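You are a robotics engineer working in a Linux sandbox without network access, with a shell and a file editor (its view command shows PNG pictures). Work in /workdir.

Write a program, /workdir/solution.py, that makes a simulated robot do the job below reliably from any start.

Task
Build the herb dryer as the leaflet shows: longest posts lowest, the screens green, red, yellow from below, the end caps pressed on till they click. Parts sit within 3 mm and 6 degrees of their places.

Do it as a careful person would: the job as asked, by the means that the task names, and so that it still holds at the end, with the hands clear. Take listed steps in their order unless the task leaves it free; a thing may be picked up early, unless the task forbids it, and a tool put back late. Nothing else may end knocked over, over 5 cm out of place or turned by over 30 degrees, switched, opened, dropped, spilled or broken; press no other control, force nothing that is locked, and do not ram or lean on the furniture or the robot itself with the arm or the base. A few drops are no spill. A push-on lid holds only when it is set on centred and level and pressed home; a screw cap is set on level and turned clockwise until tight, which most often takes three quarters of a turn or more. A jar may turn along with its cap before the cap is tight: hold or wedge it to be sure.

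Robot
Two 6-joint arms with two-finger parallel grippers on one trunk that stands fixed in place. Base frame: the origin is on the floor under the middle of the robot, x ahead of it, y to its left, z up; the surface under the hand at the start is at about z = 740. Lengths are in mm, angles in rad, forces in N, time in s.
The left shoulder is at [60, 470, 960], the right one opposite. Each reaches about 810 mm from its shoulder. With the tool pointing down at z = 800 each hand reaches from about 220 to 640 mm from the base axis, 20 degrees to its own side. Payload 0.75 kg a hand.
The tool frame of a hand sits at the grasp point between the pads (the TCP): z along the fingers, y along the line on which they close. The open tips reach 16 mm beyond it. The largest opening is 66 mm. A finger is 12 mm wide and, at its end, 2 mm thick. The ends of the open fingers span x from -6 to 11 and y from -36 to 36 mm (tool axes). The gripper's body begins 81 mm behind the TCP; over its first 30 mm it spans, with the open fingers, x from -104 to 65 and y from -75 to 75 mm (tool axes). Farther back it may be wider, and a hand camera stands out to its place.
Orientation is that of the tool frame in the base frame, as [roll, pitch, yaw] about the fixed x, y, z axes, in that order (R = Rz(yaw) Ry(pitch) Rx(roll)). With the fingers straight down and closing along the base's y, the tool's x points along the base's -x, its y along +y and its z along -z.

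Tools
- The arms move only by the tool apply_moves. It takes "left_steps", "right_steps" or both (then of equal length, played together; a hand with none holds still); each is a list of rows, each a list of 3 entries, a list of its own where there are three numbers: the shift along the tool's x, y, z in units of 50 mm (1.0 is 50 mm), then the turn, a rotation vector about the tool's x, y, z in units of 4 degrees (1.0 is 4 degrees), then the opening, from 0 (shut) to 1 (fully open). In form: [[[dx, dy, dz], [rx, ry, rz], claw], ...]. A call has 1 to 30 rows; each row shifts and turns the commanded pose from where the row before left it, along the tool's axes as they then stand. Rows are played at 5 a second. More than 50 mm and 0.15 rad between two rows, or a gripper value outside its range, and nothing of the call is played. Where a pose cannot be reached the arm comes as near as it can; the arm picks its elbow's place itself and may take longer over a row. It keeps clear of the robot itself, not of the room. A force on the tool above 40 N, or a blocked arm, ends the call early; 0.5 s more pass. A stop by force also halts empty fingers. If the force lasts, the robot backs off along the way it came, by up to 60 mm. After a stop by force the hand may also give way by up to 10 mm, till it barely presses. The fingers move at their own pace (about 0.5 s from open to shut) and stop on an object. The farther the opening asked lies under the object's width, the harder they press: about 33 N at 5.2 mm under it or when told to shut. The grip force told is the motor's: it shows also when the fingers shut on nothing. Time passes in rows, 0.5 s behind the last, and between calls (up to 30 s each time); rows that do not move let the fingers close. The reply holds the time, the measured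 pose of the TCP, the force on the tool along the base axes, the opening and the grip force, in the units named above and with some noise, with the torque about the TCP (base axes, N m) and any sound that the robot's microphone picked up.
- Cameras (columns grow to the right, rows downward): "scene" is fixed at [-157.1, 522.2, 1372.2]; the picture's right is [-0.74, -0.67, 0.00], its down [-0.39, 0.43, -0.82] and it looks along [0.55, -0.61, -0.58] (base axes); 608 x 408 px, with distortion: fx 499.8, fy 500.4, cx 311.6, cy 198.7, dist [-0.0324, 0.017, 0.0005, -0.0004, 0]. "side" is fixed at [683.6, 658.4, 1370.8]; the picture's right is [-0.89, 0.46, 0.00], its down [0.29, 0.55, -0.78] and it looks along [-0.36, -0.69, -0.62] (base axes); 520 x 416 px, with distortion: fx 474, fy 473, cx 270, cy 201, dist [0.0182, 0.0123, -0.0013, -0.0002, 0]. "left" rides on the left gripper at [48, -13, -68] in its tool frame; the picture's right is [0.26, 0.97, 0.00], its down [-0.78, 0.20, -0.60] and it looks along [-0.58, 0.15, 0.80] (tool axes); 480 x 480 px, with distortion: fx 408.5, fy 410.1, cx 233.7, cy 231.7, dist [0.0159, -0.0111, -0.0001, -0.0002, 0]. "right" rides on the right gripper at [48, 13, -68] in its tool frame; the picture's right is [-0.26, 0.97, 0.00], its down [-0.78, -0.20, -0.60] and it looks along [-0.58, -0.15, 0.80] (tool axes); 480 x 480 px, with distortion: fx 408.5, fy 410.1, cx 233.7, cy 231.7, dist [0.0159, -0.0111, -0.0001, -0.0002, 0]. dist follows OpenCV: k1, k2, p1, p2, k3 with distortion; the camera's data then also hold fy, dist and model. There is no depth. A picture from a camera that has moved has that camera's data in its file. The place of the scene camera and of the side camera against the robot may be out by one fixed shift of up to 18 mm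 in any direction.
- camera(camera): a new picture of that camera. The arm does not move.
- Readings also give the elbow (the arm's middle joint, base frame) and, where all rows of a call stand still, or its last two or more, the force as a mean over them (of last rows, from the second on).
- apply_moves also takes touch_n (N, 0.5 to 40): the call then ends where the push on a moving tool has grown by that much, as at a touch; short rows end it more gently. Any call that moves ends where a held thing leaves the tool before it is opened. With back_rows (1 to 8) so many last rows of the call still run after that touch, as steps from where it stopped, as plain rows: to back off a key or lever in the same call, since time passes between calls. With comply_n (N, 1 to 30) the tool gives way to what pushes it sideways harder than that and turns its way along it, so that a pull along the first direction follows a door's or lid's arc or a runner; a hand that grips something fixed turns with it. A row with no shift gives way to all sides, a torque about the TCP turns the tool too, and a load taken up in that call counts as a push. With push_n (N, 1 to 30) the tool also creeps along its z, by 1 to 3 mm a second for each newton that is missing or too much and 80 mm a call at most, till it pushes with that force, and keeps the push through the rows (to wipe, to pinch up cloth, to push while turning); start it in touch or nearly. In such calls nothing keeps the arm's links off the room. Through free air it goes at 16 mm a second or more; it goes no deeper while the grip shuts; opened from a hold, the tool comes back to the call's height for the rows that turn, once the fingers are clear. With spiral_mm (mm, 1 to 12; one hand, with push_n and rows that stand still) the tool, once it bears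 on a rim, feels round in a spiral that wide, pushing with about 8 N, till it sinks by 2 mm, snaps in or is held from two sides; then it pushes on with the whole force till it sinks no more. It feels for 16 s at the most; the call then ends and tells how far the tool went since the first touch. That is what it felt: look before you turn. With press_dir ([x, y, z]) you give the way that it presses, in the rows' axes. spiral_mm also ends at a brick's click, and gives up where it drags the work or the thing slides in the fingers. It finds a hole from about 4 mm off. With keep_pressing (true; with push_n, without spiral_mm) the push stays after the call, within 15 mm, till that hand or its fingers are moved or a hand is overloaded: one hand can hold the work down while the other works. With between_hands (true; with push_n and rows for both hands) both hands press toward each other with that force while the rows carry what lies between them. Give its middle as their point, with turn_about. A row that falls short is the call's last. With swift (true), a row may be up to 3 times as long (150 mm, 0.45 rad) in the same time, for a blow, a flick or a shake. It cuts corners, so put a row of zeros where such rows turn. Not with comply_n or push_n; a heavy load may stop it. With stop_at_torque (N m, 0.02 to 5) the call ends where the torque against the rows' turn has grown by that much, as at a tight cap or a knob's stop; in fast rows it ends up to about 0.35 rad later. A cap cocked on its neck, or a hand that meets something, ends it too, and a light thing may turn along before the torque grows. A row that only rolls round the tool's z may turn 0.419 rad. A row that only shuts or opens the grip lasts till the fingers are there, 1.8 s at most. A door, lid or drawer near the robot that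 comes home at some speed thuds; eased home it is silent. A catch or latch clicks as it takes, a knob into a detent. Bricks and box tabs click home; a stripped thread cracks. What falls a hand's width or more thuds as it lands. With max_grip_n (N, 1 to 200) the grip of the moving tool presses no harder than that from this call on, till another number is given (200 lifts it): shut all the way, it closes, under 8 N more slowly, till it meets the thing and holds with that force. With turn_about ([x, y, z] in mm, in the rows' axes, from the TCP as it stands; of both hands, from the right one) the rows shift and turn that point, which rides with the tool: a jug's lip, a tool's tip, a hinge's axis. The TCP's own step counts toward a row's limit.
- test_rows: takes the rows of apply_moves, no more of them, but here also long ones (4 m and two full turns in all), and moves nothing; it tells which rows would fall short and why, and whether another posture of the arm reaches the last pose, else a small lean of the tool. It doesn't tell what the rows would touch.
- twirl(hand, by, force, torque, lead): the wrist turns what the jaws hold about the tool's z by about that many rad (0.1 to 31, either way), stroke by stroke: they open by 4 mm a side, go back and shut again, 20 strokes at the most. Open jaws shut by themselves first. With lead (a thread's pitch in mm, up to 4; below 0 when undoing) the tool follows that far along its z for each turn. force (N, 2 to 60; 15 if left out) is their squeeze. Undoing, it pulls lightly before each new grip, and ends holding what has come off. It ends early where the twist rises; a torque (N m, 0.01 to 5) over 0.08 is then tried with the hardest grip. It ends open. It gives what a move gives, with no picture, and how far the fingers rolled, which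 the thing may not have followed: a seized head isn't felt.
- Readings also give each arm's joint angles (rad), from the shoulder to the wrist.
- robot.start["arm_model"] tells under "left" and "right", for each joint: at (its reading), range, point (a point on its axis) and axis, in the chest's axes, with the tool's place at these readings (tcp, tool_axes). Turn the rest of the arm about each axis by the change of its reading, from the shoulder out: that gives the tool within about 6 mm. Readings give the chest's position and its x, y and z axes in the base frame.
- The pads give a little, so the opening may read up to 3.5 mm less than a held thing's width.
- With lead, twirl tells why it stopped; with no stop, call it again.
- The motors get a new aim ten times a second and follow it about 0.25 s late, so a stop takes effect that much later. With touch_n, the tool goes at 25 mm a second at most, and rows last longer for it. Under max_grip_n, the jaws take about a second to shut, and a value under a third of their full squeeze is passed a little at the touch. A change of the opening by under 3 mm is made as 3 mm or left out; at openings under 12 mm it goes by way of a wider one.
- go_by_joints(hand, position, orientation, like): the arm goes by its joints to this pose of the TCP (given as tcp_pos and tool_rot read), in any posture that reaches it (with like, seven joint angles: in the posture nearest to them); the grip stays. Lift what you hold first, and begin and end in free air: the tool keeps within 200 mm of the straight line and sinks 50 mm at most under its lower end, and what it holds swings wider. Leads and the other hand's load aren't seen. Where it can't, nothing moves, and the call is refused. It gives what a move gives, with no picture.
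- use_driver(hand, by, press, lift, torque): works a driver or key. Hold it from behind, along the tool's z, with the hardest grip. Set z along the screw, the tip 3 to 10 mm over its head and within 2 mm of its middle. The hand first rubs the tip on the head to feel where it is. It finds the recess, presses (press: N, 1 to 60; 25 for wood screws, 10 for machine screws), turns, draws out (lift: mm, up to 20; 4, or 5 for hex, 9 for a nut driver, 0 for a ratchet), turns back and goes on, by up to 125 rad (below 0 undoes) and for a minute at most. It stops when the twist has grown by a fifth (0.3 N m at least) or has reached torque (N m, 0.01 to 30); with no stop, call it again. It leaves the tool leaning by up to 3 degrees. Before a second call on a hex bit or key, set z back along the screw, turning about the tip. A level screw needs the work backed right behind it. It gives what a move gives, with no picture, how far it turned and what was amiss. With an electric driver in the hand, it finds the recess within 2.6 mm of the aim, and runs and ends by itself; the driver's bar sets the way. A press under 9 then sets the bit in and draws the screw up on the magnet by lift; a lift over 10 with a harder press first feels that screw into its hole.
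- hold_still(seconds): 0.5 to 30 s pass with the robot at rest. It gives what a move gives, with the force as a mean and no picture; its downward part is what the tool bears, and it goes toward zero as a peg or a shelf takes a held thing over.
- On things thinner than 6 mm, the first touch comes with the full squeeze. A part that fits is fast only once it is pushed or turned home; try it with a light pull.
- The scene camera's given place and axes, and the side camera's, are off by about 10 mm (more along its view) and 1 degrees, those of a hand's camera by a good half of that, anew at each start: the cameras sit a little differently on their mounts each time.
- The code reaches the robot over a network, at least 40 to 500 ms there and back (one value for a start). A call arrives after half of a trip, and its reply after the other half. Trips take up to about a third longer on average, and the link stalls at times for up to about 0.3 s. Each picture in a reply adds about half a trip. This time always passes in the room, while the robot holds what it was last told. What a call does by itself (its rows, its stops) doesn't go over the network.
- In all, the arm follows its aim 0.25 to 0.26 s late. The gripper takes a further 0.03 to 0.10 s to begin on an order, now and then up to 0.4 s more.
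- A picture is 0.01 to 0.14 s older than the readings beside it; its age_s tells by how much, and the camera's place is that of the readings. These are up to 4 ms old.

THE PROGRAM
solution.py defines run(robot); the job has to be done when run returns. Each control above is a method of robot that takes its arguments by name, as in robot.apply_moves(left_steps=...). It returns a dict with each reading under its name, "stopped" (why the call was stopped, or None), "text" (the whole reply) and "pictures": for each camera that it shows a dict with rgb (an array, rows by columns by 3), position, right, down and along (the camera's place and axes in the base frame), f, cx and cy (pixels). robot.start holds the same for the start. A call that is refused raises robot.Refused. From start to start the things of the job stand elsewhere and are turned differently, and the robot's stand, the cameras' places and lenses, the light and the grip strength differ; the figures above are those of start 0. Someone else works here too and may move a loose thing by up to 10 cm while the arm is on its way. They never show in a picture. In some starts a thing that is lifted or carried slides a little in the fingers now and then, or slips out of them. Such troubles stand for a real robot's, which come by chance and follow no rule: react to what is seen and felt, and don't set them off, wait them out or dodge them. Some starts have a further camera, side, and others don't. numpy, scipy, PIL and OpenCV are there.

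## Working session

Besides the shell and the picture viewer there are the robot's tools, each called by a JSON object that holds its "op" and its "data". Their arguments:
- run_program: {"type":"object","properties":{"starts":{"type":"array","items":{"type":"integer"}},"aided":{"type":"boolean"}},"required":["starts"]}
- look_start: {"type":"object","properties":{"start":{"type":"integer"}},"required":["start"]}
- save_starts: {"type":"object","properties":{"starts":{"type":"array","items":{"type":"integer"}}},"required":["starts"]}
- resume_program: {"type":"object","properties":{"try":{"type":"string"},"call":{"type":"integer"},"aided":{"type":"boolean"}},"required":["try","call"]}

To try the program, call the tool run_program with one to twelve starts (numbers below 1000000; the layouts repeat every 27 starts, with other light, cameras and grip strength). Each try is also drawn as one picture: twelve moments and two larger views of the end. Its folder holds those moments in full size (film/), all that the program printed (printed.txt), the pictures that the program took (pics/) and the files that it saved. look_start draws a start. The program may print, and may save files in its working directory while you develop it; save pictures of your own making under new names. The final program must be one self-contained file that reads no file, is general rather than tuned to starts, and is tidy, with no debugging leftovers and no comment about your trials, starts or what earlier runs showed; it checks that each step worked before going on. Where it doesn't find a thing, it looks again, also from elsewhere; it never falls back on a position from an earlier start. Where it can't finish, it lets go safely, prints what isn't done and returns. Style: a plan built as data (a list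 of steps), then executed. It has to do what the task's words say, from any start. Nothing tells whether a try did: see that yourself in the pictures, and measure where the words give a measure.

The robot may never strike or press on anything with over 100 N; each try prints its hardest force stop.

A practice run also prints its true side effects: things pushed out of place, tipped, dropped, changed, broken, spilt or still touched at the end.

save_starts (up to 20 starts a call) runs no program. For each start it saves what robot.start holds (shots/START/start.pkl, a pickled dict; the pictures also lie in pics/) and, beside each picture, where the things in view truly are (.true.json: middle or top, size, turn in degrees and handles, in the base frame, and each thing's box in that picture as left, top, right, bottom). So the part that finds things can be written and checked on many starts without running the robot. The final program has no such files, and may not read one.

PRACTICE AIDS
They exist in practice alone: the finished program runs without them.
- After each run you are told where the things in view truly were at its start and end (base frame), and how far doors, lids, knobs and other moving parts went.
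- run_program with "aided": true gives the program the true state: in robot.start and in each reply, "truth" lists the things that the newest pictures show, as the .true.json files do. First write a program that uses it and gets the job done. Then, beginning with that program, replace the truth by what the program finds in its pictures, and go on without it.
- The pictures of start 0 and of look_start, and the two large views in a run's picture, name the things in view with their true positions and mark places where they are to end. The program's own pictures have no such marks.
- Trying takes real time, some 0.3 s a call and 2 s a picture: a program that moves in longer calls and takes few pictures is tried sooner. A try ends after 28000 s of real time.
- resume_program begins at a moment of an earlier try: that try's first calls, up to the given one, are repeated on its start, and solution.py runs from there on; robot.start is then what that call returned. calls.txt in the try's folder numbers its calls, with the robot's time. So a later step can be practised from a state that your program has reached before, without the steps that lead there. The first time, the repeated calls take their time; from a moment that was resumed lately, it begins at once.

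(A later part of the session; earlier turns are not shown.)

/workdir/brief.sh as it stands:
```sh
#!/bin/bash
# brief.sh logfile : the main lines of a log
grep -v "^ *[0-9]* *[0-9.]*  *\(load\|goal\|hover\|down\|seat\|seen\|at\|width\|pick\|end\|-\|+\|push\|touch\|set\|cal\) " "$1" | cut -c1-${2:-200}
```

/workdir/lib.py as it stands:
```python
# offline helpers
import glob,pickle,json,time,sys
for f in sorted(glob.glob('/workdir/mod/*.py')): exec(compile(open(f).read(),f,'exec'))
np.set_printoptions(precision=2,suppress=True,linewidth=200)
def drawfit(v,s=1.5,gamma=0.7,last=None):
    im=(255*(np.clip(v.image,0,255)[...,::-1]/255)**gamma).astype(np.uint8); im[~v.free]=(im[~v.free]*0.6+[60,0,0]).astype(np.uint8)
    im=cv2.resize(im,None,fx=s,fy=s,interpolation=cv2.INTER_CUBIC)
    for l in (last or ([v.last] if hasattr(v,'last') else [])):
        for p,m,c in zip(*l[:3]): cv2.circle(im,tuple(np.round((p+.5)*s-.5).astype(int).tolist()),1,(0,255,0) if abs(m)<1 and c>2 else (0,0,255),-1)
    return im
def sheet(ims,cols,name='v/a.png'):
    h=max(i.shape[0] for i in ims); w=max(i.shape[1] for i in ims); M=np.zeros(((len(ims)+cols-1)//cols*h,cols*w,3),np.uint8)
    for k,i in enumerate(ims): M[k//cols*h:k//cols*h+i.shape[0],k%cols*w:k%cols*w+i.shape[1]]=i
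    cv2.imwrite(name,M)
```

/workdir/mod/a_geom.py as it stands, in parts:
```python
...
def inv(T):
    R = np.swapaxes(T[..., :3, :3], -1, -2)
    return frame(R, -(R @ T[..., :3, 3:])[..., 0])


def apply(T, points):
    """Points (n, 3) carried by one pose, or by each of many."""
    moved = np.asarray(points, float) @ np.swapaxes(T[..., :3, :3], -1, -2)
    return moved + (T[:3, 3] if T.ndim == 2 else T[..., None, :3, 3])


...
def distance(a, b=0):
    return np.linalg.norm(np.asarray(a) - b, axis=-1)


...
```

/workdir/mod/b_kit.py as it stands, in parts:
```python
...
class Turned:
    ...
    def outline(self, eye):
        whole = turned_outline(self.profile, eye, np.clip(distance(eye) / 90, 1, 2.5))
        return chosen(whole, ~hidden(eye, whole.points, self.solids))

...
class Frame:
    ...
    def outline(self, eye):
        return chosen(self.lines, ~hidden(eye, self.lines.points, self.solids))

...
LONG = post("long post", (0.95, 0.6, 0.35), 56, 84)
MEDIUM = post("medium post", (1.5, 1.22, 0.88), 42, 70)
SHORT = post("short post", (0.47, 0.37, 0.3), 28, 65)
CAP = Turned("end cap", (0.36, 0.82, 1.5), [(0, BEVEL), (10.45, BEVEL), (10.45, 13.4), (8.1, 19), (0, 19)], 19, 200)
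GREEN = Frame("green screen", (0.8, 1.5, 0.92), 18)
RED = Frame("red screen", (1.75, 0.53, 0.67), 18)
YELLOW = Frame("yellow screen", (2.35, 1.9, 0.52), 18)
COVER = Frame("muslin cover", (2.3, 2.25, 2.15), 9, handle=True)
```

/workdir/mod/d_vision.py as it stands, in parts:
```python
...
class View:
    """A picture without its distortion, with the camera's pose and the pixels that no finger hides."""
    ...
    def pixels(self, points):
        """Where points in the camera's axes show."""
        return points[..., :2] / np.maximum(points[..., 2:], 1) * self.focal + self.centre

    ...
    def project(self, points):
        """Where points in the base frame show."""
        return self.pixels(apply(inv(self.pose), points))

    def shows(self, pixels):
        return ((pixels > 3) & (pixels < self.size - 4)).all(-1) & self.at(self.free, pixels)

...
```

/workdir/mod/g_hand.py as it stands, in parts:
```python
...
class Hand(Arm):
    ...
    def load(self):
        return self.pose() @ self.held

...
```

```bash
cd /workdir
for s in 0 3; do echo "#### $s"; grep -n "" runs/013_start$s/log.txt | sed -n '/== end cap/,$p' | cut -d: -f2- | grep -v "  [-+] \|load\|goal" | cut -c1-190 | head -75; done
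```

```text
#### 0
 622  877.9 == end cap left cost 8.35 [321.5 -73.6 761.1] up [-0.  0.  1.] to [503.4  10.7 961. ] [0. 0. 1.] tilt 30 [-2.   0.  21.9] 38.90 [-1.1  0.8  1.4  0.   0.4  0.1] [-0.8  0.6  1.  -0
 628  894.2 pick 0.93 41.63 [0.2 0.1 0.7]
 631  898.2 at [-0.1  0.3  0.3]
 634  902.3 width 19.40
 645  915.4 hover 0 [ 0.3 -0.1 -0.6 -0.2  0.3 11.9]
 646  916.2   down [ 0.6  0.1 -0.6  0.3  0.3  8.5] [-4.6  3.  -0.8]
 647  917.1   down [ 0.5  0.1 -0.6  1.1 -0.4  6.9] [-4.7  4.4  0.9]
 651  920.9 hover 1 [ 0.4  0.5 -0.1  0.3 -0.9 12.4]
 652  921.8   down [ 0.2  0.3 -0.6  0.9 -1.8 11. ] [ 2.6 -3.5  3.2]
 653  922.7   down [ 0.3 -0.3 -1.5  1.8 -2.1  8.2] [ 4.9 -3.8  6.6]
 660  929.2 hover 2 [-1.9 -0.7 -4.6  1.3 -0.5 12.6]
 661  930.1   down [-0.7 -0.4 -1.7  0.8  0.7 11.6] [-7.8  7.7 -3.1]
 662  930.9   down [-0.5 -0.4 -1.7  1.4  0.3  9. ] [-5.1  4.8 -0.5]
 668  936.5 hover 3 [ 0.3 -0.3 -0.2  0.9 -0.2 15. ]
 669  937.4   down [ 0.9  0.8  0.6 -0.4  1.3  8.7] [-2.3  2.6  0. ]
 670  938.2   down [ 0.2  0.4 -3.6 -1.6 -0.6  7.3] [0.3 0.8 1.7]
 677  945.0 hover 4 [-0.7  0.1 -2.1 -0.8 -0.2 13.2]
 678  945.9   down [-0.1 -0.2 -2.5  0.9  0.8  8.6] [-5.3  4.3  1.3]
 679  946.7   down [-0.4  0.2 -2.6  0.1 -0.1  7.5] [-4.9  4.   1.9]
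 685  952.3 hover 5 [-0.5 -0.1 -0.8  0.1  0.8 14.4]
 686  953.1   down [-0.6 -0.1 -0.6  0.1  0.8  6.5] [10.  -9.6  2.1]
 687  954.0   down [-0.8 -0.3 -0.7  0.2  0.2  4.8] [ 9.3 -9.   2. ]
 688  954.9   seat [-0.1  0.1 -0.1  0.7  1.4  0.5] [-8.4  7.6 -0.8]
 690  956.2   seen [0.7 0.6 0.  4.9 1.  1.7]
 694  961.0   end 0.97 44.78 [-0.2 -0.4 -0.   0.7 -0.1  1.5]
 694  961.0 == press left 10.07 tilt 30 [-0.8  0.6  0.9  0.   1.   0.2]
 699  967.7 touch [ 0.4 -0.2  0.4] [-3.4  2.8  3.4]
 700  968.8 !! apply_moves None ['heard: snap']
 700  968.8   push 6 [-0.4  0.4 -1.8] [ 7.8 -6.2 18. ] [-0.2  0.2  4.5  0.8 -1.  -0.2] [ 0.2  0.  -3.1 -0.6  0.7  0.2] True
 702  971.4 == end cap right cost 7.66 [324.8 -21.6 761.1] up [0. 0. 1.] to [ 494.1 -129.   961. ] [0. 0. 1.] tilt 20 [-0.1  0.  22.1] 38.90 [ 1.   0.7  1.6 -0.1  0.6  0.2] [ 0.7  0.6  1.  -
 708  985.0 pick 0.13 53.97 [-1.4  2.  -0. ]
 708  985.0 TROUBLE the end cap is not where it was seen
 752 1039.4 dryer 0.89 [-0.   0.   0.   0.  -0.3  0.8]
 752 1039.4   gone end cap 0.30 126.12 [324.8 -21.6 761.1]
 752 1039.4 == end cap right cost 8.63 [338.9 134.9 760.9] up [-0.  0.  1.] to [ 494.1 -129.   961. ] [0. 0. 1.] tilt 30 [-2.   0.  21.9] 38.90 [ 1.1  1.1  0.8 -0.   0.7  0. ] [ 0.7  0.5  1.
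 758 1056.5 pick 0.91 51.47 [-0.5 -0.3  1.2]
 763 1062.2 at [-5.6  0.7 -2.6]
 766 1066.2 width 19.60
 775 1076.4 hover 0 [-0.1  0.1  0.3 -0.1  0.3 12.6]
 776 1077.3   down [-0.6  0.4  0.8  1.  -1.   8.8] [-2.4 -1.8  0.1]
 777 1078.1   down [-0.4  1.5  0.6 -0.9  0.5  2.1] [-6.8 -5.7 -1.8]
 778 1079.0   seat [ 0.3  0.1 -0.  -0.9 -1.9  1.9] [8.2 6.6 2.5]
 780 1080.3   seen [ 0.2 -0.5 -0.   0.7 -1.1  0.8]
 784 1085.5   end 0.94 37.71 [-0.6 -0.1  0.  -0.1 -0.7  2.2]
 784 1085.5 == press right 8.25 tilt 20 [ 0.7  0.6  1.   0.   1.3 -0. ]
 789 1091.9 touch [-1.   1.8 -0.7] [9.2 7.  4.1]
 790 1093.0   push 6 [-1.4 -1.  -0.2] [8.3 5.5 9.3] [ 0.2 -4.6  7.8 -1.   0.5  0.5] [-0.1  0.  -5.4  0.7 -0.3 -0.3] False
 791 1094.0   push 10 [-2.6 -2.  -0.7] [4.1 2.1 8. ] [ 0.1 -4.4  7.  -1.2  9.9  0.6] [ -0.2   0.  -10.3   1.5  -7.2  -0.7] False
 792 1095.1   push 14 [-2.1 -3.  -0.9] [ 8.1  6.4 14.1] [ 0.3 -5.2  8.9 -7.9  8.6  1.7] [ -0.4   0.  -16.5   7.1 -13.3  -1.9] False
 793 1096.2   push 18 [-2.2 -2.9 -1. ] [ 3.8  3.  13.4] [-0.6 -6.9 12.4 -4.6  4.9  2.7] [  0.    0.  -25.2  10.3 -16.7  -3.8] False
 794 1097.2   push 22 [-2.2 -3.1 -1. ] [ 3.1  2.9 14.5] [-0.9 -7.3 13.1 -4.5  4.8  2.5] [  0.6   0.  -34.4  13.5 -20.1  -5.5] False
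 795 1098.2   push 26 [-2.3 -2.9 -0.9] [-0.1 -0.3 13.5] [-2.  -7.  12.2 -0.1  5.5 -2.7] [  2.    0.  -42.9  13.5 -24.   -3.6] False
 796 1099.3   push 30 [-2.4 -3.1 -0.9] [-3.5 -4.  14.3] [-0.8 -6.5 11.  -4.   7.8  0.5] [  2.6   0.  -50.7  16.3 -29.4  -4. ] False
 797 1100.4 !! apply_moves None ['heard: snap']
 797 1100.4   push 34 [-1.7 -2.4 -1.4] [-2.4 -3.1 16.3] [-0.5 -0.8  2.7 -3.6 12.  -1.1] [  3.    0.  -52.5  18.8 -37.9  -3.2] True
 799 1103.3 == end cap left cost 7.76 [325.2  70.2 761. ] up [0. 0. 1.] to [411.6  16.9 961. ] [0. 0. 1.] tilt 10 [ 1.7  0.  22. ] 38.90 [-1.   0.6  1.7  0.   0.6  0.3] [-0.9  0.7  0.8  0.1 
 805 1115.2 pick 0.93 45.77 [ 0.8 -0.1  0.3]
 807 1118.2 at [-0.   0.3 -1.6]
 810 1122.3 width 19.20
 822 1135.8 hover 0 [-0.6 -0.3 -1.2 -1.   1.6 15.6]
 823 1136.7   down [-1.1 -0.6 -0.9  0.1  0.1  9. ] [  8.9 -11.8   3.1]
 824 1137.7   down [-1.2 -0.5  0.   0.1  0.4  6.6] [ 6.1 -8.9  2.4]
 828 1141.4 hover 1 [ 0.2 -0.2  0.1  0.1 -0.6 12.4]
 829 1142.4   down [ 0.7  0.  -0.2 -0.5 -0.3  6.3] [ 3.2 -2.9  3.6]
 830 1143.4   down [ 0.9  0.3  0.6 -0.5 -0.1  0.9] [ 3.5 -4.5 12.4]
 831 1144.3   seat [-0.2  0.2 -0.1 -0.1  0.3  1.6] [  8.3 -11.5   3. ]
 833 1145.7   seen [-0.8  0.3  0.   0.4  0.4  1.1]
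 837 1150.6   end 0.90 47.13 [ 0.2 -0.4  0.   0.2  0.3  1.4]
 837 1150.6 == press left 7.93 tilt 10 [-0.9  0.7  0.7  0.1  1.5  0. ]
 842 1157.1 touch [ 0.1 -0.9 -1.2] [ 4.  -3.4  0.2]
 843 1158.1   push 6 [-1.7  0.5 -0.6] [  8.8 -11.4   9.5] [-1.2 -5.8 11.9 -2.2 -3.7  0.8] [ 0.8  0.  -8.3  1.5  2.6 -0.5] False
 844 1159.2   push 10 [-2.9  1.5 -0.9] [-2.2  3.8  4.9] [-1.  -6.2 12.9 -5.1  3.1  1.4] [  1.6   0.  -17.4   5.1   0.4  -1.5] False
 845 1160.2   push 14 [-4.2  2.  -0.4] [-3.4  4.6  1.6] [-1.1 -3.   4.7 -8.8 16.4  0.5] [  2.3   0.  -20.6  11.2 -11.1  -1.9] False
 846 1161.3   push 18 [-2.2 -0.1 -0.9] [-1.   3.2 10.2] [-1.4 -3.3  8.5 -5.3 -1.3  0.9] [  3.3   0.  -26.6  15.  -10.1  -2.6] False
 847 1162.4   push 22 [-2.3  0.  -1. ] [ 4.1 -5.  14.5] [-1.5 -3.7  9.6 -5.3 -1.6  0.9] [  4.3   0.  -33.3  18.7  -9.   -3.2] False
#### 3
 637  866.6 == end cap left cost 9.24 [ 364.8 -168.2  761.5] up [0. 0. 1.] to [521.    1.5 961. ] [0. 0. 1.] tilt 40 [-3.7  0.  21.4] 38.90 [-1.1  1.   1.  -0.   0.4 -0.2] [-0.7  0.7  1.  -0
 642  882.8 pick 0.94 37.67 [1.  2.  0.6]
 644  885.3 at [-1.3 -0.  -1.3]
 647  889.2 width 19.50
 655  898.0 hover 0 [ 0.1  0.  -0.1  0.4  0.4 13.8]
 656  898.8   down [ 0.3  0.3 -0.6 -0.4 -0.3  5.7] [ 2.7 -2.3  1.9]
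 657  899.7   down [ 0.9  0.2 -1.4 -0.6  0.1  0.9] [-3.4  3.1  0.4]
 658  900.5   seat [-0.2  0.1 -0.  -1.   1.2  1.3] [10.3 -9.3  1.8]
 660  901.8   seen [ 0.5  1.2 -0.  -0.6  1.1  1.6]
 664  906.4   end 1.00 35.00 [-0.4  0.2 -0.  -0.1  0.4  1.9]
 664  906.4 == press right 10.31 tilt 30 [ 0.8  0.7  0.8 -0.   1.1  0.2]
 670  915.4 touch [ 1.7  2.5 -0.7] [ 7.2  7.5 14.8]
 671  916.4 !! apply_moves None ['heard: snap']
 671  916.4   push 6 [-2.  -2.  -0.7] [-1.3 -0.5 15.8] [ 2.3 -2.6  2.6 -5.6 13.4  8.1] [-1.6  0.  -1.8  3.9 -9.4 -5.7] True
 673  919.0 == end cap right cost 7.41 [351.2 -65.2 761.2] up [-0.  0.  1.] to [ 538.3 -137.4  961. ] [0. 0. 1.] tilt 20 [-0.1  0.  22.1] 38.90 [ 1.   0.6  1.8 -0.   0.4  0.1] [ 0.6  0.4  1.
 678  933.4 pick 0.96 57.19 [0.3 2.1 1.2]
 681  937.1 at [ 0.  -0.4  0.7]
 684  941.0 width 19.80
 693  951.6 hover 0 [ 0.2 -0.1 -0.2  0.   0.  12.4]
 694  952.4   down [-0.1  0.3 -0.2  0.4  0.1  6.1] [-1.4 -0.8  1.7]
 695  953.2   down [-0.4  0.8 -0.5 -0.2 -0.2  1.3] [-5.9 -2.4  0.9]
 696  954.0   seat [ 0.4 -0.2  0.   1.1  0.4  1.9] [8.3 5.7 2.5]
 698  955.3   seen [ 0.9 -0.4  0.   2.1  0.4  0.2]
 702  959.8   end 0.86 44.14 [-0.5 -0.2 -0.   1.5 -1.5  1.6]
 702  959.8 == press right 6.91 tilt 10 [0.6 0.6 0.9 0.  1.5 0.1]
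 707  966.0 touch [ 0.  -0.6 -2.2] [10.4  6.9  5.3]
 708  967.0   push 6 [-0.3 -0.5 -0.3] [6.2 5.1 5.4] [-0.2 -2.5  5.2  0.  -2.4 -0.2] [ 0.1  0.  -3.6 -0.   1.7  0.2] False
 709  968.0   push 10 [-1.2 -1.  -0.3] [3.2 2.9 7.3] [ 0.3 -4.1  7.7 -0.5 -0.2  0.4] [-0.1  0.  -9.   0.4  1.8 -0.1] False
 710  969.0   push 14 [-1.2 -2.4 -0.6] [ 2.7  1.7 10.1] [ 0.7 -3.9  7.7 -6.7  4.7 -0.3] [ -0.5   0.  -14.4   5.1  -1.5   0.1] False
 711  970.0   push 18 [-1.4 -2.4 -0.7] [ 7.1  5.  14.7] [ 0.8 -3.9  7.9 -6.6  5.4 -0.2] [ -1.1   0.  -19.9   9.7  -5.3   0.2] False
 712  971.0   push 22 [-2.1 -1.8 -0.5] [-1.6 -1.1 11.2] [ 1.1 -4.6  8.5 -2.8  5.2 -0.1] [ -1.9   0.  -25.8  11.7  -8.9   0.3] False
 713  972.0   push 26 [-2.2 -1.5 -0.6] [ 2.4  2.5 14.4] [-0.1 -4.6  8.9  2.   4.3  0.2] [ -1.9   0.  -32.1  10.3 -12.    0.1] False
 714  973.0   push 30 [-1.8 -1.7 -1.2] [-2.3 -1.2 13.2] [-0.1 -3.9  9.7  0.2  2.7  0.3] [ -1.8   0.  -38.8  10.2 -13.9  -0. ] False
 715  974.0   push 34 [-1.7 -1.8 -1.3] [-4.1 -2.9 14.8] [-0.1 -3.8  9.9 -0.9  2.7  0.4] [ -1.7   0.  -45.8  10.8 -15.7  -0.3] False
 717  976.6 TROUBLE an end cap did not click
 760 1026.4 dryer 0.87 [ 0.   0.   0.  -0.2 -0.7  0.5]
 760 1026.4   end 0.00 0.00 [ 0.  0. -0.  0.  0.  0.]
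 841 1126.1 == end cap right cost 7.25 [ 350.  -108.8  761.5] up [-0. -0.  1.] to [ 538.3 -137.4  961. ] [0. 0. 1.] tilt 10 [ 1.7  0.  22. ] 38.90 [ 0.9  0.5  1.8  0.1  0.6 -0.1] [ 0.6  0.6 
 846 1140.5 pick 0.97 54.71 [-0.4  1.9  0.6]
 848 1143.4 at [-0.7  0.9  0.4]
 851 1147.3 width 19.50
 863 1160.8 hover 0 [ 2.4 -2.4 -0.2  2.6  0.7 20.8]
 864 1161.6   down [ 2.1 -2.   0.7  0.3  0.5 20.1] [ 2.5  2.1 15.9]
 865 1162.4   down [ 2.2 -1.9  1.3 -0.   0.5 19.9] [ 2.1  1.7 18.7]
 872 1167.9 hover 1 [ 0.4 -0.7  0.6  0.8  1.  21.1]
 873 1168.7   down [ 0.2 -0.3  1.3 -0.1  0.1 20.1] [-8.9 -3.3 14.9]
 874 1169.5   down [ 0.1 -0.3  1.8  0.   0.1 19.8] [-7.9 -4.4 16.6]
 879 1173.9 !! apply_moves None ['heard: snap']
 881 1175.5 hover 2 [ 0.9 -0.4  0.9  1.1  0.2 18.8]
 882 1176.3   down [ 0.8 -0.4  1.9  0.6  0.2 18.4] [-0.1 -1.5 26.2]
 883 1177.1   down [ 0.4 -0.1  2.2 -0.6 -0.9 17.4] [-7.4 -3.8 23.8]
 890 1182.6 hover 3 [ 0.1 -0.1 -1.   0.6  0.1 18.8]
 891 1183.5   down [-0.5  0.7 -1.6 -0.4 -0.3 12.8] [-5.  -5.9 22.5]
 892 1184.3   down [-0.7  0.8 -0.9 -0.4 -0.1 12.7] [-9.3 -7.1 22.3]
 899 1190.7 hover 4 [-0.1 -0.3 -0.3  0.8 -0.3 18.9]
 900 1191.5   down [-0.3 -0.2 -0.2  0.6 -0.4 18.8] [-10.2  -8.9  26.9]
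 901 1192.3   down [-0.4 -0.1 -0.2  0.5 -0.5 18.4] [-10.2 -10.2  27.5]
 908 1198.0 hover 5 [-0.4 -0.3 -0.9 -1.5  0.4 19.5]
 909 1198.8   down [-0.4 -0.3 -0.9 -1.5  0.4 19.4] [-14.4  -9.8  31.4]
 910 1199.6   down [-0.6 -0.3 -0.9 -1.2  0.6 19.3] [-14.3 -10.4  33.2]
 916 1205.1 !! apply_moves stopped in row 1 (right hand): the force on the tool passed its limit at 41 N (the readings are from after the stop); the commanded pose is now the measured one []
 916 1205.1 TROUBLE the right arm was stopped: stopped in row 1 (right hand): the force on the tool passed its limit at 41 N (the readings are from after the stop); the commanded pose is now
 919 1209.1 TROUBLE the right arm fell short
 921 1211.3 TROUBLE there is no room for the end cap
 923 1213.9 TROUBLE there is no room for the end cap
 925 1216.5 TROUBLE there is no room for the end cap
 927 1219.2 TROUBLE there is no room for the end cap
 929 1221.8 Traceback (most recent call last):
  File "solution.py", line 1959, in run
    job = Job(robot, make_plan()[:NSTEPS]); execute(job); job.clear_hands()
                                                          ~~~~~~~~~~~~~~~^^
  File "solution.py", line 1831, in clear_hands
    move = self.chooser(step).put_down(hand)
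  File "solution.py", line 1671, in put_down
    raise Trouble("there is no room for the %s" % part.kind.name)
```

View /workdir/runs/013_start0/film.png

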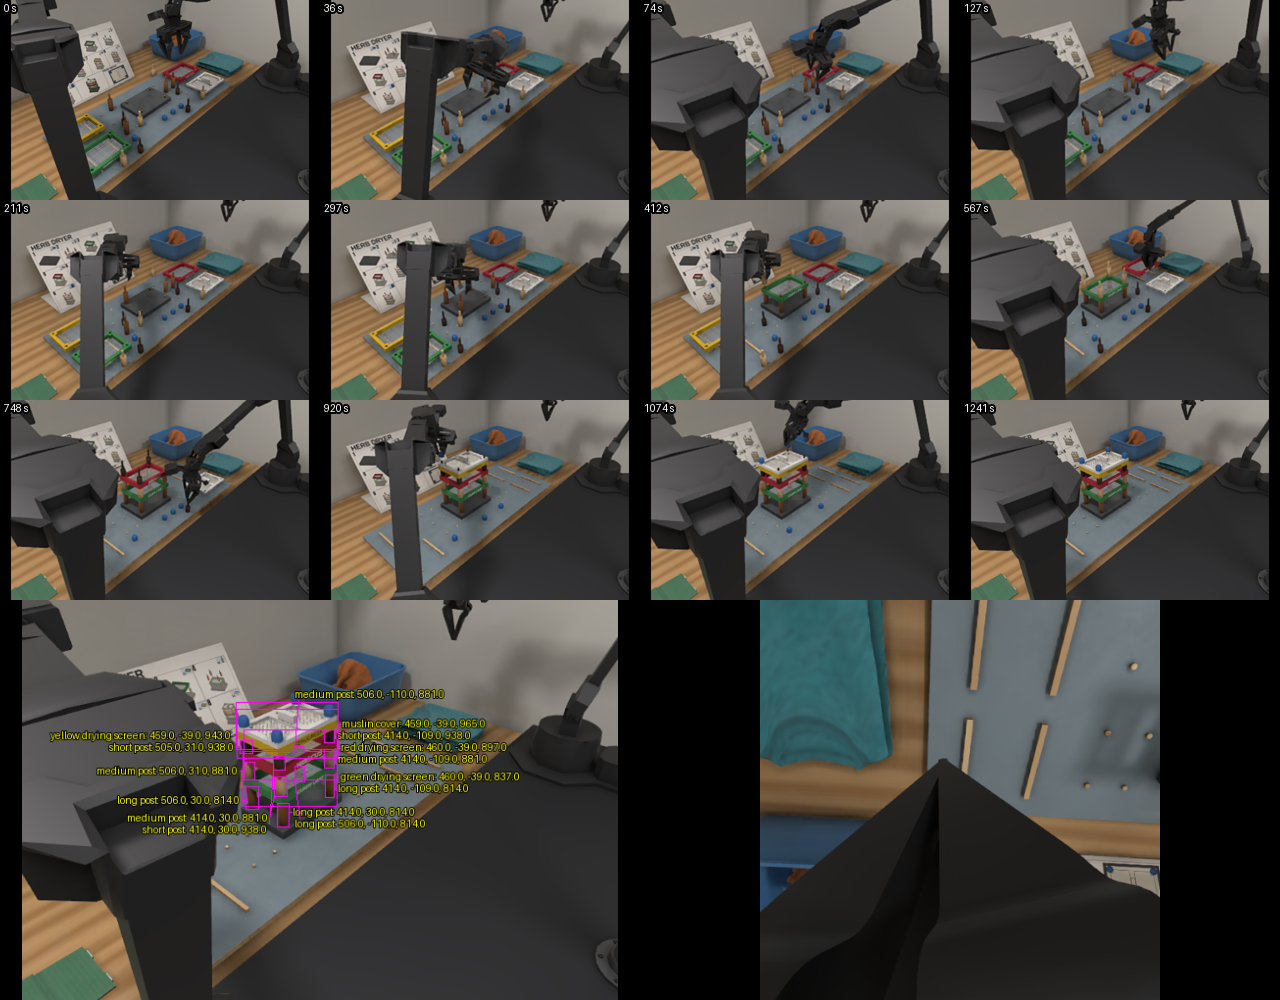

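```bash
cd /workdir; for s in 12 17; do echo "#### $s"; ./brief.sh runs/013_start$s/log.txt 150 | grep -v "== long\|== short" | head -42; done; for s in 6 23; do echo "#### $s"; ./brief.sh runs/013_start$s/log.txt 330 | grep -B2 -A2 "TROUBLE.*free way\|left the tool" | head -14; done
```

```text
#### 12
   5    6.2 plate left (480, 0) 509.57 -41.62 [ 0.   0.  -1.1]
  99  144.4 mat 0.91 [ -0.   -0.    0.  -25.   -0.4 -20.4]
  99  144.4 dryer 0.84 [-0.  -0.   0.   0.2 -0.  -0.3]
 233  359.3 == green screen left cost 9.52 [415.4 265.8 769. ] up [ 0. -0.  1.] to [509.6 -41.6 828. ] [0. 0. 1.] tilt 35 [-51.    7.5  18.2] 30 [-0.3
 265  403.2 == medium post left cost 6.07 [499.9 141.9 786.9] up [-0.  0.  1.] to [557.   27.5 846. ] [0. 0. 1.] tilt 30 [ 0.   0.  37.9] 38.00 [-0.6 
 298  458.6 == medium post right cost 5.72 [ 388.4 -155.9  786.4] up [0. 0. 1.] to [ 554.2 -112.5  846. ] [0. 0. 1.] tilt 20 [ 1.2  0.  37.8] 38.00 [ 
 328  508.1 == medium post left cost 5.81 [326.3 199.6 786.3] up [-0. -0.  1.] to [465.   29.3 846. ] [0. 0. 1.] tilt 10 [ 2.4  0.  37.5] 38.00 [-0.8 
 359  555.2 relay 120 [ 4.2 10.4  9.9]
 359  555.2 == medium post right cost 10.39 [ 694.4 -239.6  750.4] up [ 1. -0.  0.] to [372.   92.3 761.6] [0.5 0.9 0. ] tilt 130 [-11.8   0.   25.6] 
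 385  598.4 == medium post left cost 9.90 [388.3 123.8 761.6] up [0.5 0.9 0. ] to [ 462.2 -110.7  846. ] [0. 0. 1.] tilt 50 [-5.4  0.  40.1] 38.00 [-0
 419  648.1 == red screen right cost 8.59 [ 554.6 -348.3  769.6] up [-0. -0.  1.] to [509.6 -41.6 888. ] [0. 0. 1.] tilt 15 [-51.    1.3  22.3] 30 [ 0
 584  895.5 == yellow screen left cost 9.34 [565.  262.6 769.4] up [-0. -0.  1.] to [509.6 -41.6 934. ] [0. 0. 1.] tilt 40 [-51.    2.5  22.5] 30 [-0.
 619  942.8 == muslin cover right cost 7.07 [ 404.4 -345.8  774.2] up [-0.  0.  1.] to [509.6 -41.6 952. ] [0. 0. 1.] tilt 45 [-3.2  0.  30.2] 30 [ 0.
 659 1000.9 == end cap left cost 9.90 [402.7  36.4 760.9] up [-0. -0.  1.] to [557.   27.5 961. ] [0. 0. 1.] tilt 40 [-3.7  0.  21.4] 38.90 [-1.1  0.8
 691 1052.3 == press left 11.93 tilt 40 [-0.7  0.7  0.9  0.   0.9 -0. ]
 699 1062.5 !! apply_moves None ['heard: snap']
 701 1065.7 == end cap right cost 8.23 [372.5 -51.3 760.7] up [ 0. -0.  1.] to [ 554.2 -112.5  961. ] [0. 0. 1.] tilt 20 [-0.1  0.  22.1] 38.90 [ 0.9 
 733 1112.3 == press right 9.86 tilt 30 [ 0.6  0.6  1.  -0.   1.  -0. ]
 739 1121.4 !! apply_moves None ['heard: snap']
 741 1124.6 == end cap left cost 7.91 [380.2 -13.2 760.8] up [-0.  0.  1.] to [465.   29.3 961. ] [0. 0. 1.] tilt 20 [-0.1  0.  22.1] 38.90 [-1.   0.8
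 772 1168.4 == press left 8.83 tilt 20 [-0.8  0.7  0.8 -0.   1.3  0.1]
 784 1184.0 !! apply_moves None ['heard: snap']
 786 1187.1 == end cap right cost 7.78 [ 380.1 -195.1  760.5] up [-0. -0.  1.] to [ 462.2 -110.7  961. ] [0. 0. 1.] tilt 10 [ 1.7  0.  22. ] 38.90 [ 0
 816 1227.8 == press right 6.84 tilt 10 [ 0.8  0.6  1.  -0.   1.4 -0.1]
 830 1246.2 TROUBLE an end cap did not click
 873 1301.5 dryer 0.85 [ 0.   0.   0.  -0.2  0.1  0.5]
 953 1410.9 TROUBLE no end cap is to be seen
 995 1468.1 dryer 0.87 [ 0.   0.   0.  -0.1  0.   0.6]
1075 1579.7 TROUBLE no end cap is to be seen
1117 1638.4 dryer 0.87 [-0.  -0.   0.   0.4 -0.1  0.3]
1197 1745.7 TROUBLE no end cap is to be seen
1239 1804.2 dryer 0.83 [ 0.   0.   0.  -0.1 -0.   0.6]
1319 1911.4 TROUBLE no end cap is to be seen
1361 1967.3 dryer 0.87 [ 0.   0.   0.  -0.2  0.   0.7]
1361 1967.3 == end cap right cost 9.90 [ 539.4 -108.6  973.8] up [-1.   0.3  0. ] to [ 462.2 -110.7  961. ] [0. 0. 1.] tilt 40 [-9.1  0.  16.9] 38.90 
1376 1993.8 !! go_by_joints None ['heard: thud, thud']
1377 1995.5 !! go_by_joints stopped (right hand): the held thing left the tool; the commanded pose is now the measured one []
1377 1995.5 TROUBLE the right arm was stopped: stopped (right hand): the held thing left the tool; the commanded pose is now the measured one
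1420 2055.6 dryer 0.78 [ 0.  -0.   0.   0.3  0.4  0.8]
1420 2055.6   gone end cap 0.00 0.00 [ 546.1 -110.1  974. ]
#### 17
   5    6.3 plate left (480, 0) 519.85 -37.73 [0.  0.  0.4]
 100  160.1 mat 0.90 [  0.    0.   -0.  -25.9  -0.2 -20.4]
 100  160.1 dryer 0.84 [-0.   0.  -0.  -0.9  0.1  0. ]
 140  249.1 relay 82 False
 280  488.5 == green screen left cost 9.52 [417.4 266.9 769.6] up [ 0. -0.  1.] to [519.8 -37.7 828. ] [0. 0. 1.] tilt 35 [-51.    7.5  18.2] 30 [-0.3
 315  540.3 == medium post left cost 6.12 [640.5 138.  786.9] up [ 0. -0.  1.] to [565.4  32.6 846. ] [0. 0. 1.] tilt 30 [ 0.   0.  37.9] 38.00 [-0.5 
 350  602.5 == medium post right cost 5.59 [379.6  81.3 787. ] up [0. 0. 1.] to [ 566.3 -107.4  846. ] [0. 0. 1.] tilt 20 [ 1.2  0.  37.8] 38.00 [ 1.1
 392  669.7 == medium post left cost 5.84 [ 341.5 -137.4  786.4] up [-0.  0.  1.] to [473.4  32.  846. ] [0. 0. 1.] tilt 30 [ 0.   0.  37.9] 38.00 [-1
 423  722.9 relay 3 [0.  7.9 9.7]
 423  722.9 == yellow screen left cost 7.94 [567.3 267.7 769.5] up [ 0. -0.  1.] to [417.3 266.9 760.6] [ 0. -0.  1.] tilt 0 [-51.   -3.5  20.5] 30 [-
 443  755.1 == medium post left cost 15.46 [637.8 308.5 761.6] up [-0.1 -1.   0. ] to [ 474.3 -108.   846. ] [0. 0. 1.] tilt 70 [-10.5   0.   38.6] 38
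 447  762.5 TROUBLE the medium post is not where it was seen
 490  830.6 dryer 0.88 [ 0.   0.   0.  -0.8 -1.2 -0.5]
 490  830.6   gone end cap 0.62 124.55 [387.1 140.9 761.4]
 490  830.6   gone medium post 0.43 532.10 [637.8 308.5 761.6]
 490  830.6 relay 170 [4.  6.7 6.6]
 512  897.6 relay 121 [ 4.2 11.2  9.6]
 512  897.6 == medium post right cost 11.18 [ 707.9 -296.7  749.2] up [1.  0.1 0. ] to [ 410.9 -183.8  761.6] [-1.  0.  0.] tilt 110 [-10.5   0.    7.
 537  944.3 == medium post right cost 9.76 [ 377.5 -183.2  761.6] up [-1.  0.  0.] to [ 474.3 -108.   846. ] [0. 0. 1.] tilt 30 [-8.   0.  37.9] 38.00
 572  997.9 == red screen right cost 8.69 [ 570.9 -343.8  768.3] up [-0.  0.  1.] to [519.8 -37.7 888. ] [0. 0. 1.] tilt 15 [-51.    1.3  22.3] 30 [ 0
 727 1251.2 == yellow screen left cost 9.72 [417.3 266.9 769.9] up [ 0. -0.  1.] to [519.8 -37.7 934. ] [0. 0. 1.] tilt 40 [-51.    2.5  22.5] 30 [-0.
 760 1302.0 == muslin cover right cost 7.04 [ 421.1 -344.9  773.1] up [-0.  0.  1.] to [519.8 -37.7 952. ] [0. 0. 1.] tilt 45 [-3.2  0.  30.2] 30 [ 0.
 797 1362.7 relay 298 [ 3.9 10.9 10. ]
 797 1362.7 == end cap right cost 10.93 [381.    4.1 759.1] up [ 0. -0. -1.] to [348.6  62.8 762.3] [0.5 0.9 0. ] tilt 145 [-10.    0.    0.8] 38.90 [
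 825 1421.9 == end cap left cost 10.09 [354.4  71.7 762.3] up [0.5 0.9 0. ] to [565.4  32.6 961. ] [0. 0. 1.] tilt 50 [-5.4  0.  18.1] 38.90 [-0.7  0.
 831 1439.9 TROUBLE the end cap is not where it was seen
 874 1503.5 dryer 0.84 [ 0.   0.   0.  -0.5 -0.6  0.7]
 874 1503.5 == end cap left cost 11.59 [353.1  66.3 761.3] up [ 0.5  0.9 -0. ] to [565.4  32.6 961. ] [0. 0. 1.] tilt 50 [-5.4  0.  18.1] 38.90 [-0.7 
 878 1518.9 TROUBLE the end cap is not where it was seen
 921 1583.5 dryer 0.80 [ 0.  -0.   0.  -0.3 -0.1  0.4]
 921 1583.5   gone end cap 0.59 110.33 [353.1  66.3 761.3]
 921 1583.5 == end cap left cost 12.29 [353.4  67.  760.6] up [0.4 0.9 0.1] to [565.4  32.6 961. ] [0. 0. 1.] tilt 50 [-7.3  0.  19.7] 38.90 [-0.7  0.
 925 1601.5 TROUBLE the end cap is not where it was seen
 968 1666.2 dryer 0.84 [ 0.   0.   0.  -0.8 -1.  -0.1]
 968 1666.2   gone end cap 0.61 152.32 [353.4  67.  760.6]
 968 1666.2 == end cap left cost 10.50 [386.9 140.3 761. ] up [-0.  0.  1.] to [565.4  32.6 961. ] [0. 0. 1.] tilt 50 [-5.4  0.  20.6] 38.90 [-0.8  0.
1000 1727.2 == press left 11.96 tilt 40 [-0.7  0.7  0.9  0.   0.9 -0.1]
1007 1737.8 !! apply_moves None ['heard: snap']
1009 1741.2 == end cap right cost 9.35 [352.5  65.9 762.1] up [-0.5 -0.9  0. ] to [ 566.3 -107.4  961. ] [0. 0. 1.] tilt 30 [-8.   0.  15.9] 38.90 [ 1
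1041 1797.4 == press right 9.92 tilt 30 [ 0.6  0.6  1.  -0.   1.   0.2]
1056 1820.9 TROUBLE an end cap did not click
1099 1885.8 dryer 0.74 [-0.   0.   0.  -0.7 -0.2 -0.2]
#### 6
 596  757.6 == yellow screen left cost 9.33 [614.3 313.  769. ] up [-0. -0.  1.] to [566.    7.7 934. ] [0. 0. 1.] tilt 45 [-51.    3.2  22.2] 30 [-0.   0.9  1.4 -0.9  1.1  2.1] [-0.6  0.8  0.9 -0.7  1.1  1.2]
 642  809.2 == muslin cover right cost 8.97 [ 468.  -298.5  774.7] up [-0. -0.  1.] to [566.    7.7 952. ] [0. 0. 1.] tilt 60 [-5.2  0.  28.3] 30 [ 0.7  0.6  2.3  0.8 -0.8 -0.2] [ 1.   1.   0.6 -1.   1.1  1.2]
 656  829.2 TROUBLE the right arm has no free way
 707  888.4 dryer 0.88 [ 0.   0.   0.   0.1 -0.2  0.8]
 707  888.4 == muslin cover right cost 10.15 [ 466.4 -297.2  774.8] up [-0.  0.  1.] to [566.    7.7 952. ] [0. 0. 1.] tilt 60 [-5.2  0.  28.3] 30 [ 0.7  0.6  2.3  0.8 -0.8 -0.2] [ 1.   1.   0.6 -1.   1.1  1.2]
 718  905.6 TROUBLE the right arm has no free way
 769  966.3 dryer 0.90 [0.  0.  0.  0.1 0.2 0.7]
 769  966.3 == muslin cover right cost 9.77 [ 466.7 -296.7  774.7] up [-0.  0.  1.] to [566.    7.7 952. ] [0. 0. 1.] tilt 60 [-5.2  0.  28.3] 30 [ 0.7  0.6  2.3  0.7 -0.8 -0.2] [ 1.   1.   0.6 -1.   1.1  1.2]
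 780  984.2 TROUBLE the right arm has no free way
 784  989.1 !! apply_moves stopped in row 4 (right hand): the held thing left the tool; the commanded pose is now the measured one []
 784  989.1 TROUBLE the right arm was stopped: stopped in row 4 (right hand): the held thing left the tool; the commanded pose is now the measured one
 829 1040.7 dryer 0.90 [0.  0.  0.  0.3 0.1 0.9]
 829 1040.7 == muslin cover right cost 10.34 [ 468.1 -297.3  774.5] up [-0. -0.  1.] to [566.    7.7 952. ] [0. 0. 1.] tilt 65 [-5.8  0.  27.4] 30 [ 0.7  0.6  2.3  0.7 -1.  -0.2] [ 1.   1.   0.7 -1.1  1.   1.3]
#### 23
 501  667.4 == short post right cost 5.54 [ 344.7 -228.4  784.4] up [0. 0. 1.] to [ 465.7 -210.5  906. ] [0. 0. 1.] tilt 10 [ 2.4  0.  28.5] 38.00 [0.7 0.4 2.1 0.  0.5 0.1] [0.6 0.4 1.5 0.  1.1 0.1]
 529  700.2 == yellow screen left cost 16.42 [554.9 166.3 769.9] up [ 0. -0.  1.] to [ 510.5 -139.7  934. ] [0. 0. 1.] tilt 55 [-51.   14.5  21. ] 30 [-0.3  0.8  1.6 -1.3  1.   2.2] [-0.8  1.   0.5 -0.8  0.9  1. ]
 541  715.5 TROUBLE the left arm has no free way
 591  772.2 dryer 0.88 [ 0.   0.  -0.   0.5 -0.4  0.7]
 591  772.2 == yellow screen left cost 16.52 [555.1 167.  769.9] up [-0. -0.  1.] to [ 510.5 -139.7  934. ] [0. 0. 1.] tilt 55 [-51.   14.5  21. ] 30 [-0.3  0.8  1.6 -1.3  1.   2.2] [-0.8  1.   0.5 -0.8  0.9  1. ]
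 601  788.8 TROUBLE the left arm has no free way
 652  848.3 dryer 0.87 [ 0.  -0.  -0.   0.3 -0.   0.6]
 652  848.3 == yellow screen left cost 17.85 [556.  168.  770.3] up [ 0. -0.  1.] to [ 510.5 -139.7  934. ] [0. 0. 1.] tilt 55 [-51.   14.5  21. ] 30 [-0.3  0.8  1.6 -1.3  1.   2.2] [-0.8  1.   0.5 -0.8  0.9  1. ]
 663  865.8 TROUBLE the left arm has no free way
 713  924.2 dryer 0.87 [ 0.   0.  -0.   0.2 -0.2  0.7]
 713  924.2 == yellow screen left cost 18.57 [555.5 166.7 770.1] up [-0. -0.  1.] to [ 510.5 -139.7  934. ] [0. 0. 1.] tilt 55 [-51.   14.5  21. ] 30 [-0.3  0.8  1.6 -1.3  1.   2.2] [-0.8  1.   0.5 -0.8  0.9  1. ]
 723  940.9 TROUBLE the left arm has no free way
 725  943.0 TROUBLE there is no room for the yellow screen
 727  945.1 TROUBLE there is no room for the yellow screen
```

```bash
cd /workdir; for s in 17 12 6 3 23 0; do echo "## $s"; sed -n '1,/== /p' runs/013_start$s/log.txt | grep "  [-+] " | grep -v over | awk '{ if ($3=="-" && $6<0.45) next; if ($3=="+" && $6>0.8) next; print }' | cut -c13-120; done; cat > sv.py <<'EOF'
from lib import *
import lib
NM={'long post':LONG,'medium post':MEDIUM,'short post':SHORT,'green drying screen':GREEN,'red drying screen':RED,'yellow drying screen':YELLOW,'muslin cover':COVER,'end cap':CAP}
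_L={}
def logof(run):
    if run not in _L: _L.clear(); _L[run]=pickle.load(open(f'runs/{run}/log.pkl','rb'))
    return _L[run]
def survey(run,n=0):
    L=logof(run); S,plate,truth,cal=pickle.load(open(f'runs/{run}/survey.pkl','rb')); V=[]
    for i,pose,free,grey in S[n]:
        h,p=list(L[i-1][2]['pictures'].items())[0]; v=View(p); v.pose,v.free,v.grey,v.hand,v.index=pose,free,grey,h,i; V.append(v)
    return V,plate,truth
def crops(V,p,r=45,n=6,size=150,part=None):
    out=[]
    for v in sorted(V,key=lambda v:distance(v.pose[:3,3],p)):
        px=v.project(np.array([p],float))
        if v.shows(px)[0] and len(out)<n:
            w=r*v.focal[0]/distance(v.pose[:3,3],p); s=size/(2*w); M=np.array([[s,0,size/2-s*px[0,0]],[0,s,size/2-s*px[0,1]]])
            im=cv2.warpAffine((255*(np.clip(v.image,0,255)[...,::-1]/255)**0.8).astype(np.uint8),M,(size,size),flags=cv2.INTER_CUBIC)
            if part is not None:
                T=inv(v.pose)@part.pose
                for u in v.pixels(apply(T,part.kind.outline(inv(T)[:3,3]).points)): cv2.circle(im,tuple(np.round(M@[*u,1]).astype(int).tolist()),0,(0,255,0),-1)
            out.append(im)
    return out+[np.zeros((size,size,3),np.uint8)]*(n-len(out))
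EOF
python - <<'EOF'
from sv import *
V,plate,truth=survey('013_start17'); ims=[]
for p,r in (((637.8,308.5,761.6),60),((707.9,-296.7,749.2),60),((381,4.1,759.1),30),((386.9,140.3,761),30)): ims+=crops(V,p,r,7,140)
sheet(ims,7)
EOF
```

```text
## 17
  + medium post 0.80 243.86 [ 341.5 -137.4  786.4] [-0.  0.  1.] 
  + end cap 0.74 121.23 [ 389.5 -117.2  760.8] [ 0. -0.  1.] 
  + end cap 0.74 103.90 [387.1 140.9 761.4] [0. 0. 1.] 
  - end cap 0.67 139.46 [381.1   3.8 760.5] [-0.  0.  1.] 
  - medium post 0.56 318.97 [ 649.2 -247.3  787.6] [-0.  0.  1.] 
  - long post 0.54 335.85 [ 524.  -147.2  793.6] [0. 0. 1.] 
  - long post 0.51 357.80 [ 641.9 -264.2  793.5] [-0.  0.  1.] 
  - medium post 0.49 437.48 [752.1 -70.2 775.5] [ 0. -0.  1.] 
  + end cap 0.62 174.97 [379.8   4.7 760.9] [ 0. -0. -1.] 
  - medium post 0.52 426.96 [686.1  40.3 750.3] [ 0.1 -1.  -0. ] 
  - medium post 0.52 423.26 [686.6  29.9 750.1] [ 0.1 -1.  -0. ] 
  - medium post 0.49 407.09 [685.5  19.4 750.6] [0.1 1.  0. ] 
  - medium post 0.47 394.74 [678.6 -33.4 750.4] [-0.1 -1.  -0. ] 
  - medium post 0.47 483.61 [686.   63.6 750.7] [0.1 1.  0. ] 
  - medium post 0.46 456.13 [688.7  42.4 747. ] [ 0.1 -1.  -0. ] 
  - end cap 0.46 127.47 [ 387.3 -112.3  774.3] [-0.7  0.7  0. ] 
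  - medium post 0.46 408.03 [688.2  30.  748.1] [ 0.1 -1.   0. ] 
  - medium post 0.46 386.93 [676.9 -30.9 753.8] [-0.1 -1.   0. ] 
  - medium post 0.45 477.24 [686.7  61.3 750.2] [0.1 1.  0. ] 
  - medium post 0.45 401.08 [685.6  -5.2 750.9] [ 0.1  1.  -0. ] 
  - medium post 0.50 124.03 [283.4 364.1 774.9] [0. 0. 1.] 
  - medium post 0.46 427.01 [ 757.9 -150.2  775. ] [-0.  0.  1.] 
  + medium post 0.66 187.26 [637.8 308.5 761.6] [-0.1 -1.   0. ] 
  - medium post 0.49 461.31 [680.7  39.5 750.3] [-0.1 -1.   0. ] 
  - medium post 0.48 431.14 [678.5 -14.  750.8] [-0.1 -1.   0. ] 
  - medium post 0.46 450.36 [679.6  25.4 750.7] [-0.1 -1.   0. ] 
  - medium post 0.46 502.11 [686.1  69.7 750.3] [0.1 1.  0. ] 
  - medium post 0.46 444.81 [683.4  40.2 752.7] [-0.1 -1.   0.2] 
  - medium post 0.45 486.77 [686.6  64.6 750.2] [0.1 1.  0. ] 
## 12
  + end cap 0.80 138.85 [380.2 -13.2 760.8] [-0.  0.  1.] 
  + short post 0.79 90.16 [306.1  89.6 772.4] [ 0. -0.  1.] 
  + medium post 0.79 213.46 [326.3 199.6 786.3] [-0. -0.  1.] 
  + end cap 0.77 122.47 [402.7  36.4 760.9] [-0. -0.  1.] 
  - end cap 0.68 137.70 [ 379.9 -195.2  760.6] [-0.  0.  1.] 
  - end cap 0.68 137.70 [ 379.9 -195.1  760.8] [0. 0. 1.] 
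  - long post 0.51 471.58 [ 502.8 -189.9  793.7] [-0.  0.  1.] 
  - short post 0.48 287.96 [ 736.6 -129.9  771.7] [ 0. -0.  1.] 
  - long post 0.48 514.32 [ 512.  -150.1  793.8] [0. 0. 1.] 
  + end cap 0.76 117.46 [ 380.1 -195.1  760.5] [-0. -0.  1.] 
  + medium post 0.71 380.78 [ 694.4 -239.6  750.4] [ 1. -0.  0.] 
  - medium post 0.49 530.45 [731.6 -48.8 748.5] [-0.3 -0.9  0.1] 
  - medium post 0.46 540.47 [730.3 -49.6 750.3] [-0.2 -1.  -0. ] 
## 6
  + medium post 0.80 228.28 [407.  205.  786.5] [-0.  0.  1.] 
  - short post 0.47 353.57 [ 806.  -252.6  772. ] [ 0. -0.  1.] 
  - long post 0.46 357.64 [ 809.  -258.3  781.2] [0. 0. 1.] 
  - long post 0.45 370.79 [485.6 166.8 793.6] [-0.  0.  1.] 
  - medium post 0.45 327.62 [ 819.4 -252.2  775.2] [ 0. -0.  1.] 
  + medium post 0.64 362.93 [ 756.  -306.1  750.7] [1.  0.2 0. ] 
  - medium post 0.62 517.87 [ 794.5 -151.2  750.6] [-0.  1.  0.] 
  - medium post 0.57 492.97 [ 794.6 -164.4  750.2] [ 0.  1. -0.] 
  - medium post 0.56 514.78 [ 792.  -152.4  752.3] [-0.1  1.   0.1] 
  - medium post 0.51 501.74 [ 796.5 -166.3  749.2] [-0.1  1.   0.1] 
  - medium post 0.49 139.12 [ 463.2 -390.9  761.5] [-1. -0.  0.] 
  - medium post 0.48 532.50 [ 799.7 -158.8  749.4] [-0.2 -1.   0. ] 
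  - medium post 0.45 573.34 [776.  -55.2 749.8] [ 0.2  1.  -0. ] 
## 3
  + medium post 0.77 332.67 [ 538.6 -225.6  786.4] [-0. -0.  1.] 
  + end cap 0.75 120.54 [ 364.8 -168.2  761.5] [0. 0. 1.] 
  + end cap 0.73 100.63 [ 349.7 -108.3  761.5] [-0.  0.  1.] 
  - end cap 0.68 107.22 [344.9 -12.1 760.7] [0. 0. 1.] 
  - end cap 0.65 106.33 [351.2 -65.3 761.2] [-0.  0.  1.] 
  - medium post 0.50 405.83 [ 752.1 -191.7  775. ] [-0. -0.  1.] 
  - short post 0.46 331.64 [ 748.3 -273.5  773.3] [ 0. -0.  1.] 
  - long post 0.45 285.20 [ 750.2 -327.3  781.9] [ 0. -0.  1.] 
  - long post 0.45 273.87 [ 752.7 -327.3  782.4] [ 0. -0.  1.] 
  + end cap 0.66 106.33 [351.2 -65.2 761.2] [-0.  0.  1.] 
  + medium post 0.61 456.91 [644.8 141.9 749.9] [1.  0.2 0. ] 
  - medium post 0.61 482.90 [ 726.7 -232.8  750.5] [ 0.1 -1.   0. ] 
  + end cap 0.57 149.26 [343.5 -12.5 760.3] [ 0.  0. -1.] 
  - medium post 0.55 493.72 [ 730.1 -233.9  747.2] [ 0.  -1.   0.1] 
  - medium post 0.53 421.10 [ 735.3 -283.5  750. ] [-0.2  1.  -0. ] 
  - medium post 0.49 408.42 [ 734.7 -283.5  750.8] [-0.2  1.   0. ] 
  - medium post 0.47 77.72 [ 263.3 -546.7  750. ] [ 0.2 -1.   0. ] 
  - medium post 0.47 466.87 [ 731.7 -247.2  749.9] [-0.3  1.   0. ] 
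  - medium post 0.45 164.62 [ 445.2 -474.5  751.8] [1.  0.1 0.2] 
## 23
  + end cap 0.80 182.17 [ 379.8 -116.9  761.3] [-0.  0.  1.] 
  + end cap 0.79 160.36 [ 380.7 -168.9  761.2] [ 0. -0.  1.] 
  + medium post 0.77 363.93 [ 658.3 -463.5  787.1] [-0.  0.  1.] 
  + end cap 0.77 152.50 [ 381.6 -222.4  760.9] [0. 0. 1.] 
  - medium post 0.62 292.20 [668.5 136.6 774.8] [-0. -0.  1.] 
  - long post 0.53 429.33 [646.1  -5.7 794.1] [0. 0. 1.] 
  - medium post 0.49 309.96 [ 307.4 -289.7  775.2] [-0.  0.  1.] 
## 0
  + end cap 0.79 89.46 [ 318.  -125.8  761.3] [-0.  0.  1.] 
  - medium post 0.54 98.77 [248.1 396.9 775.2] [ 0. -0.  1.] 
```

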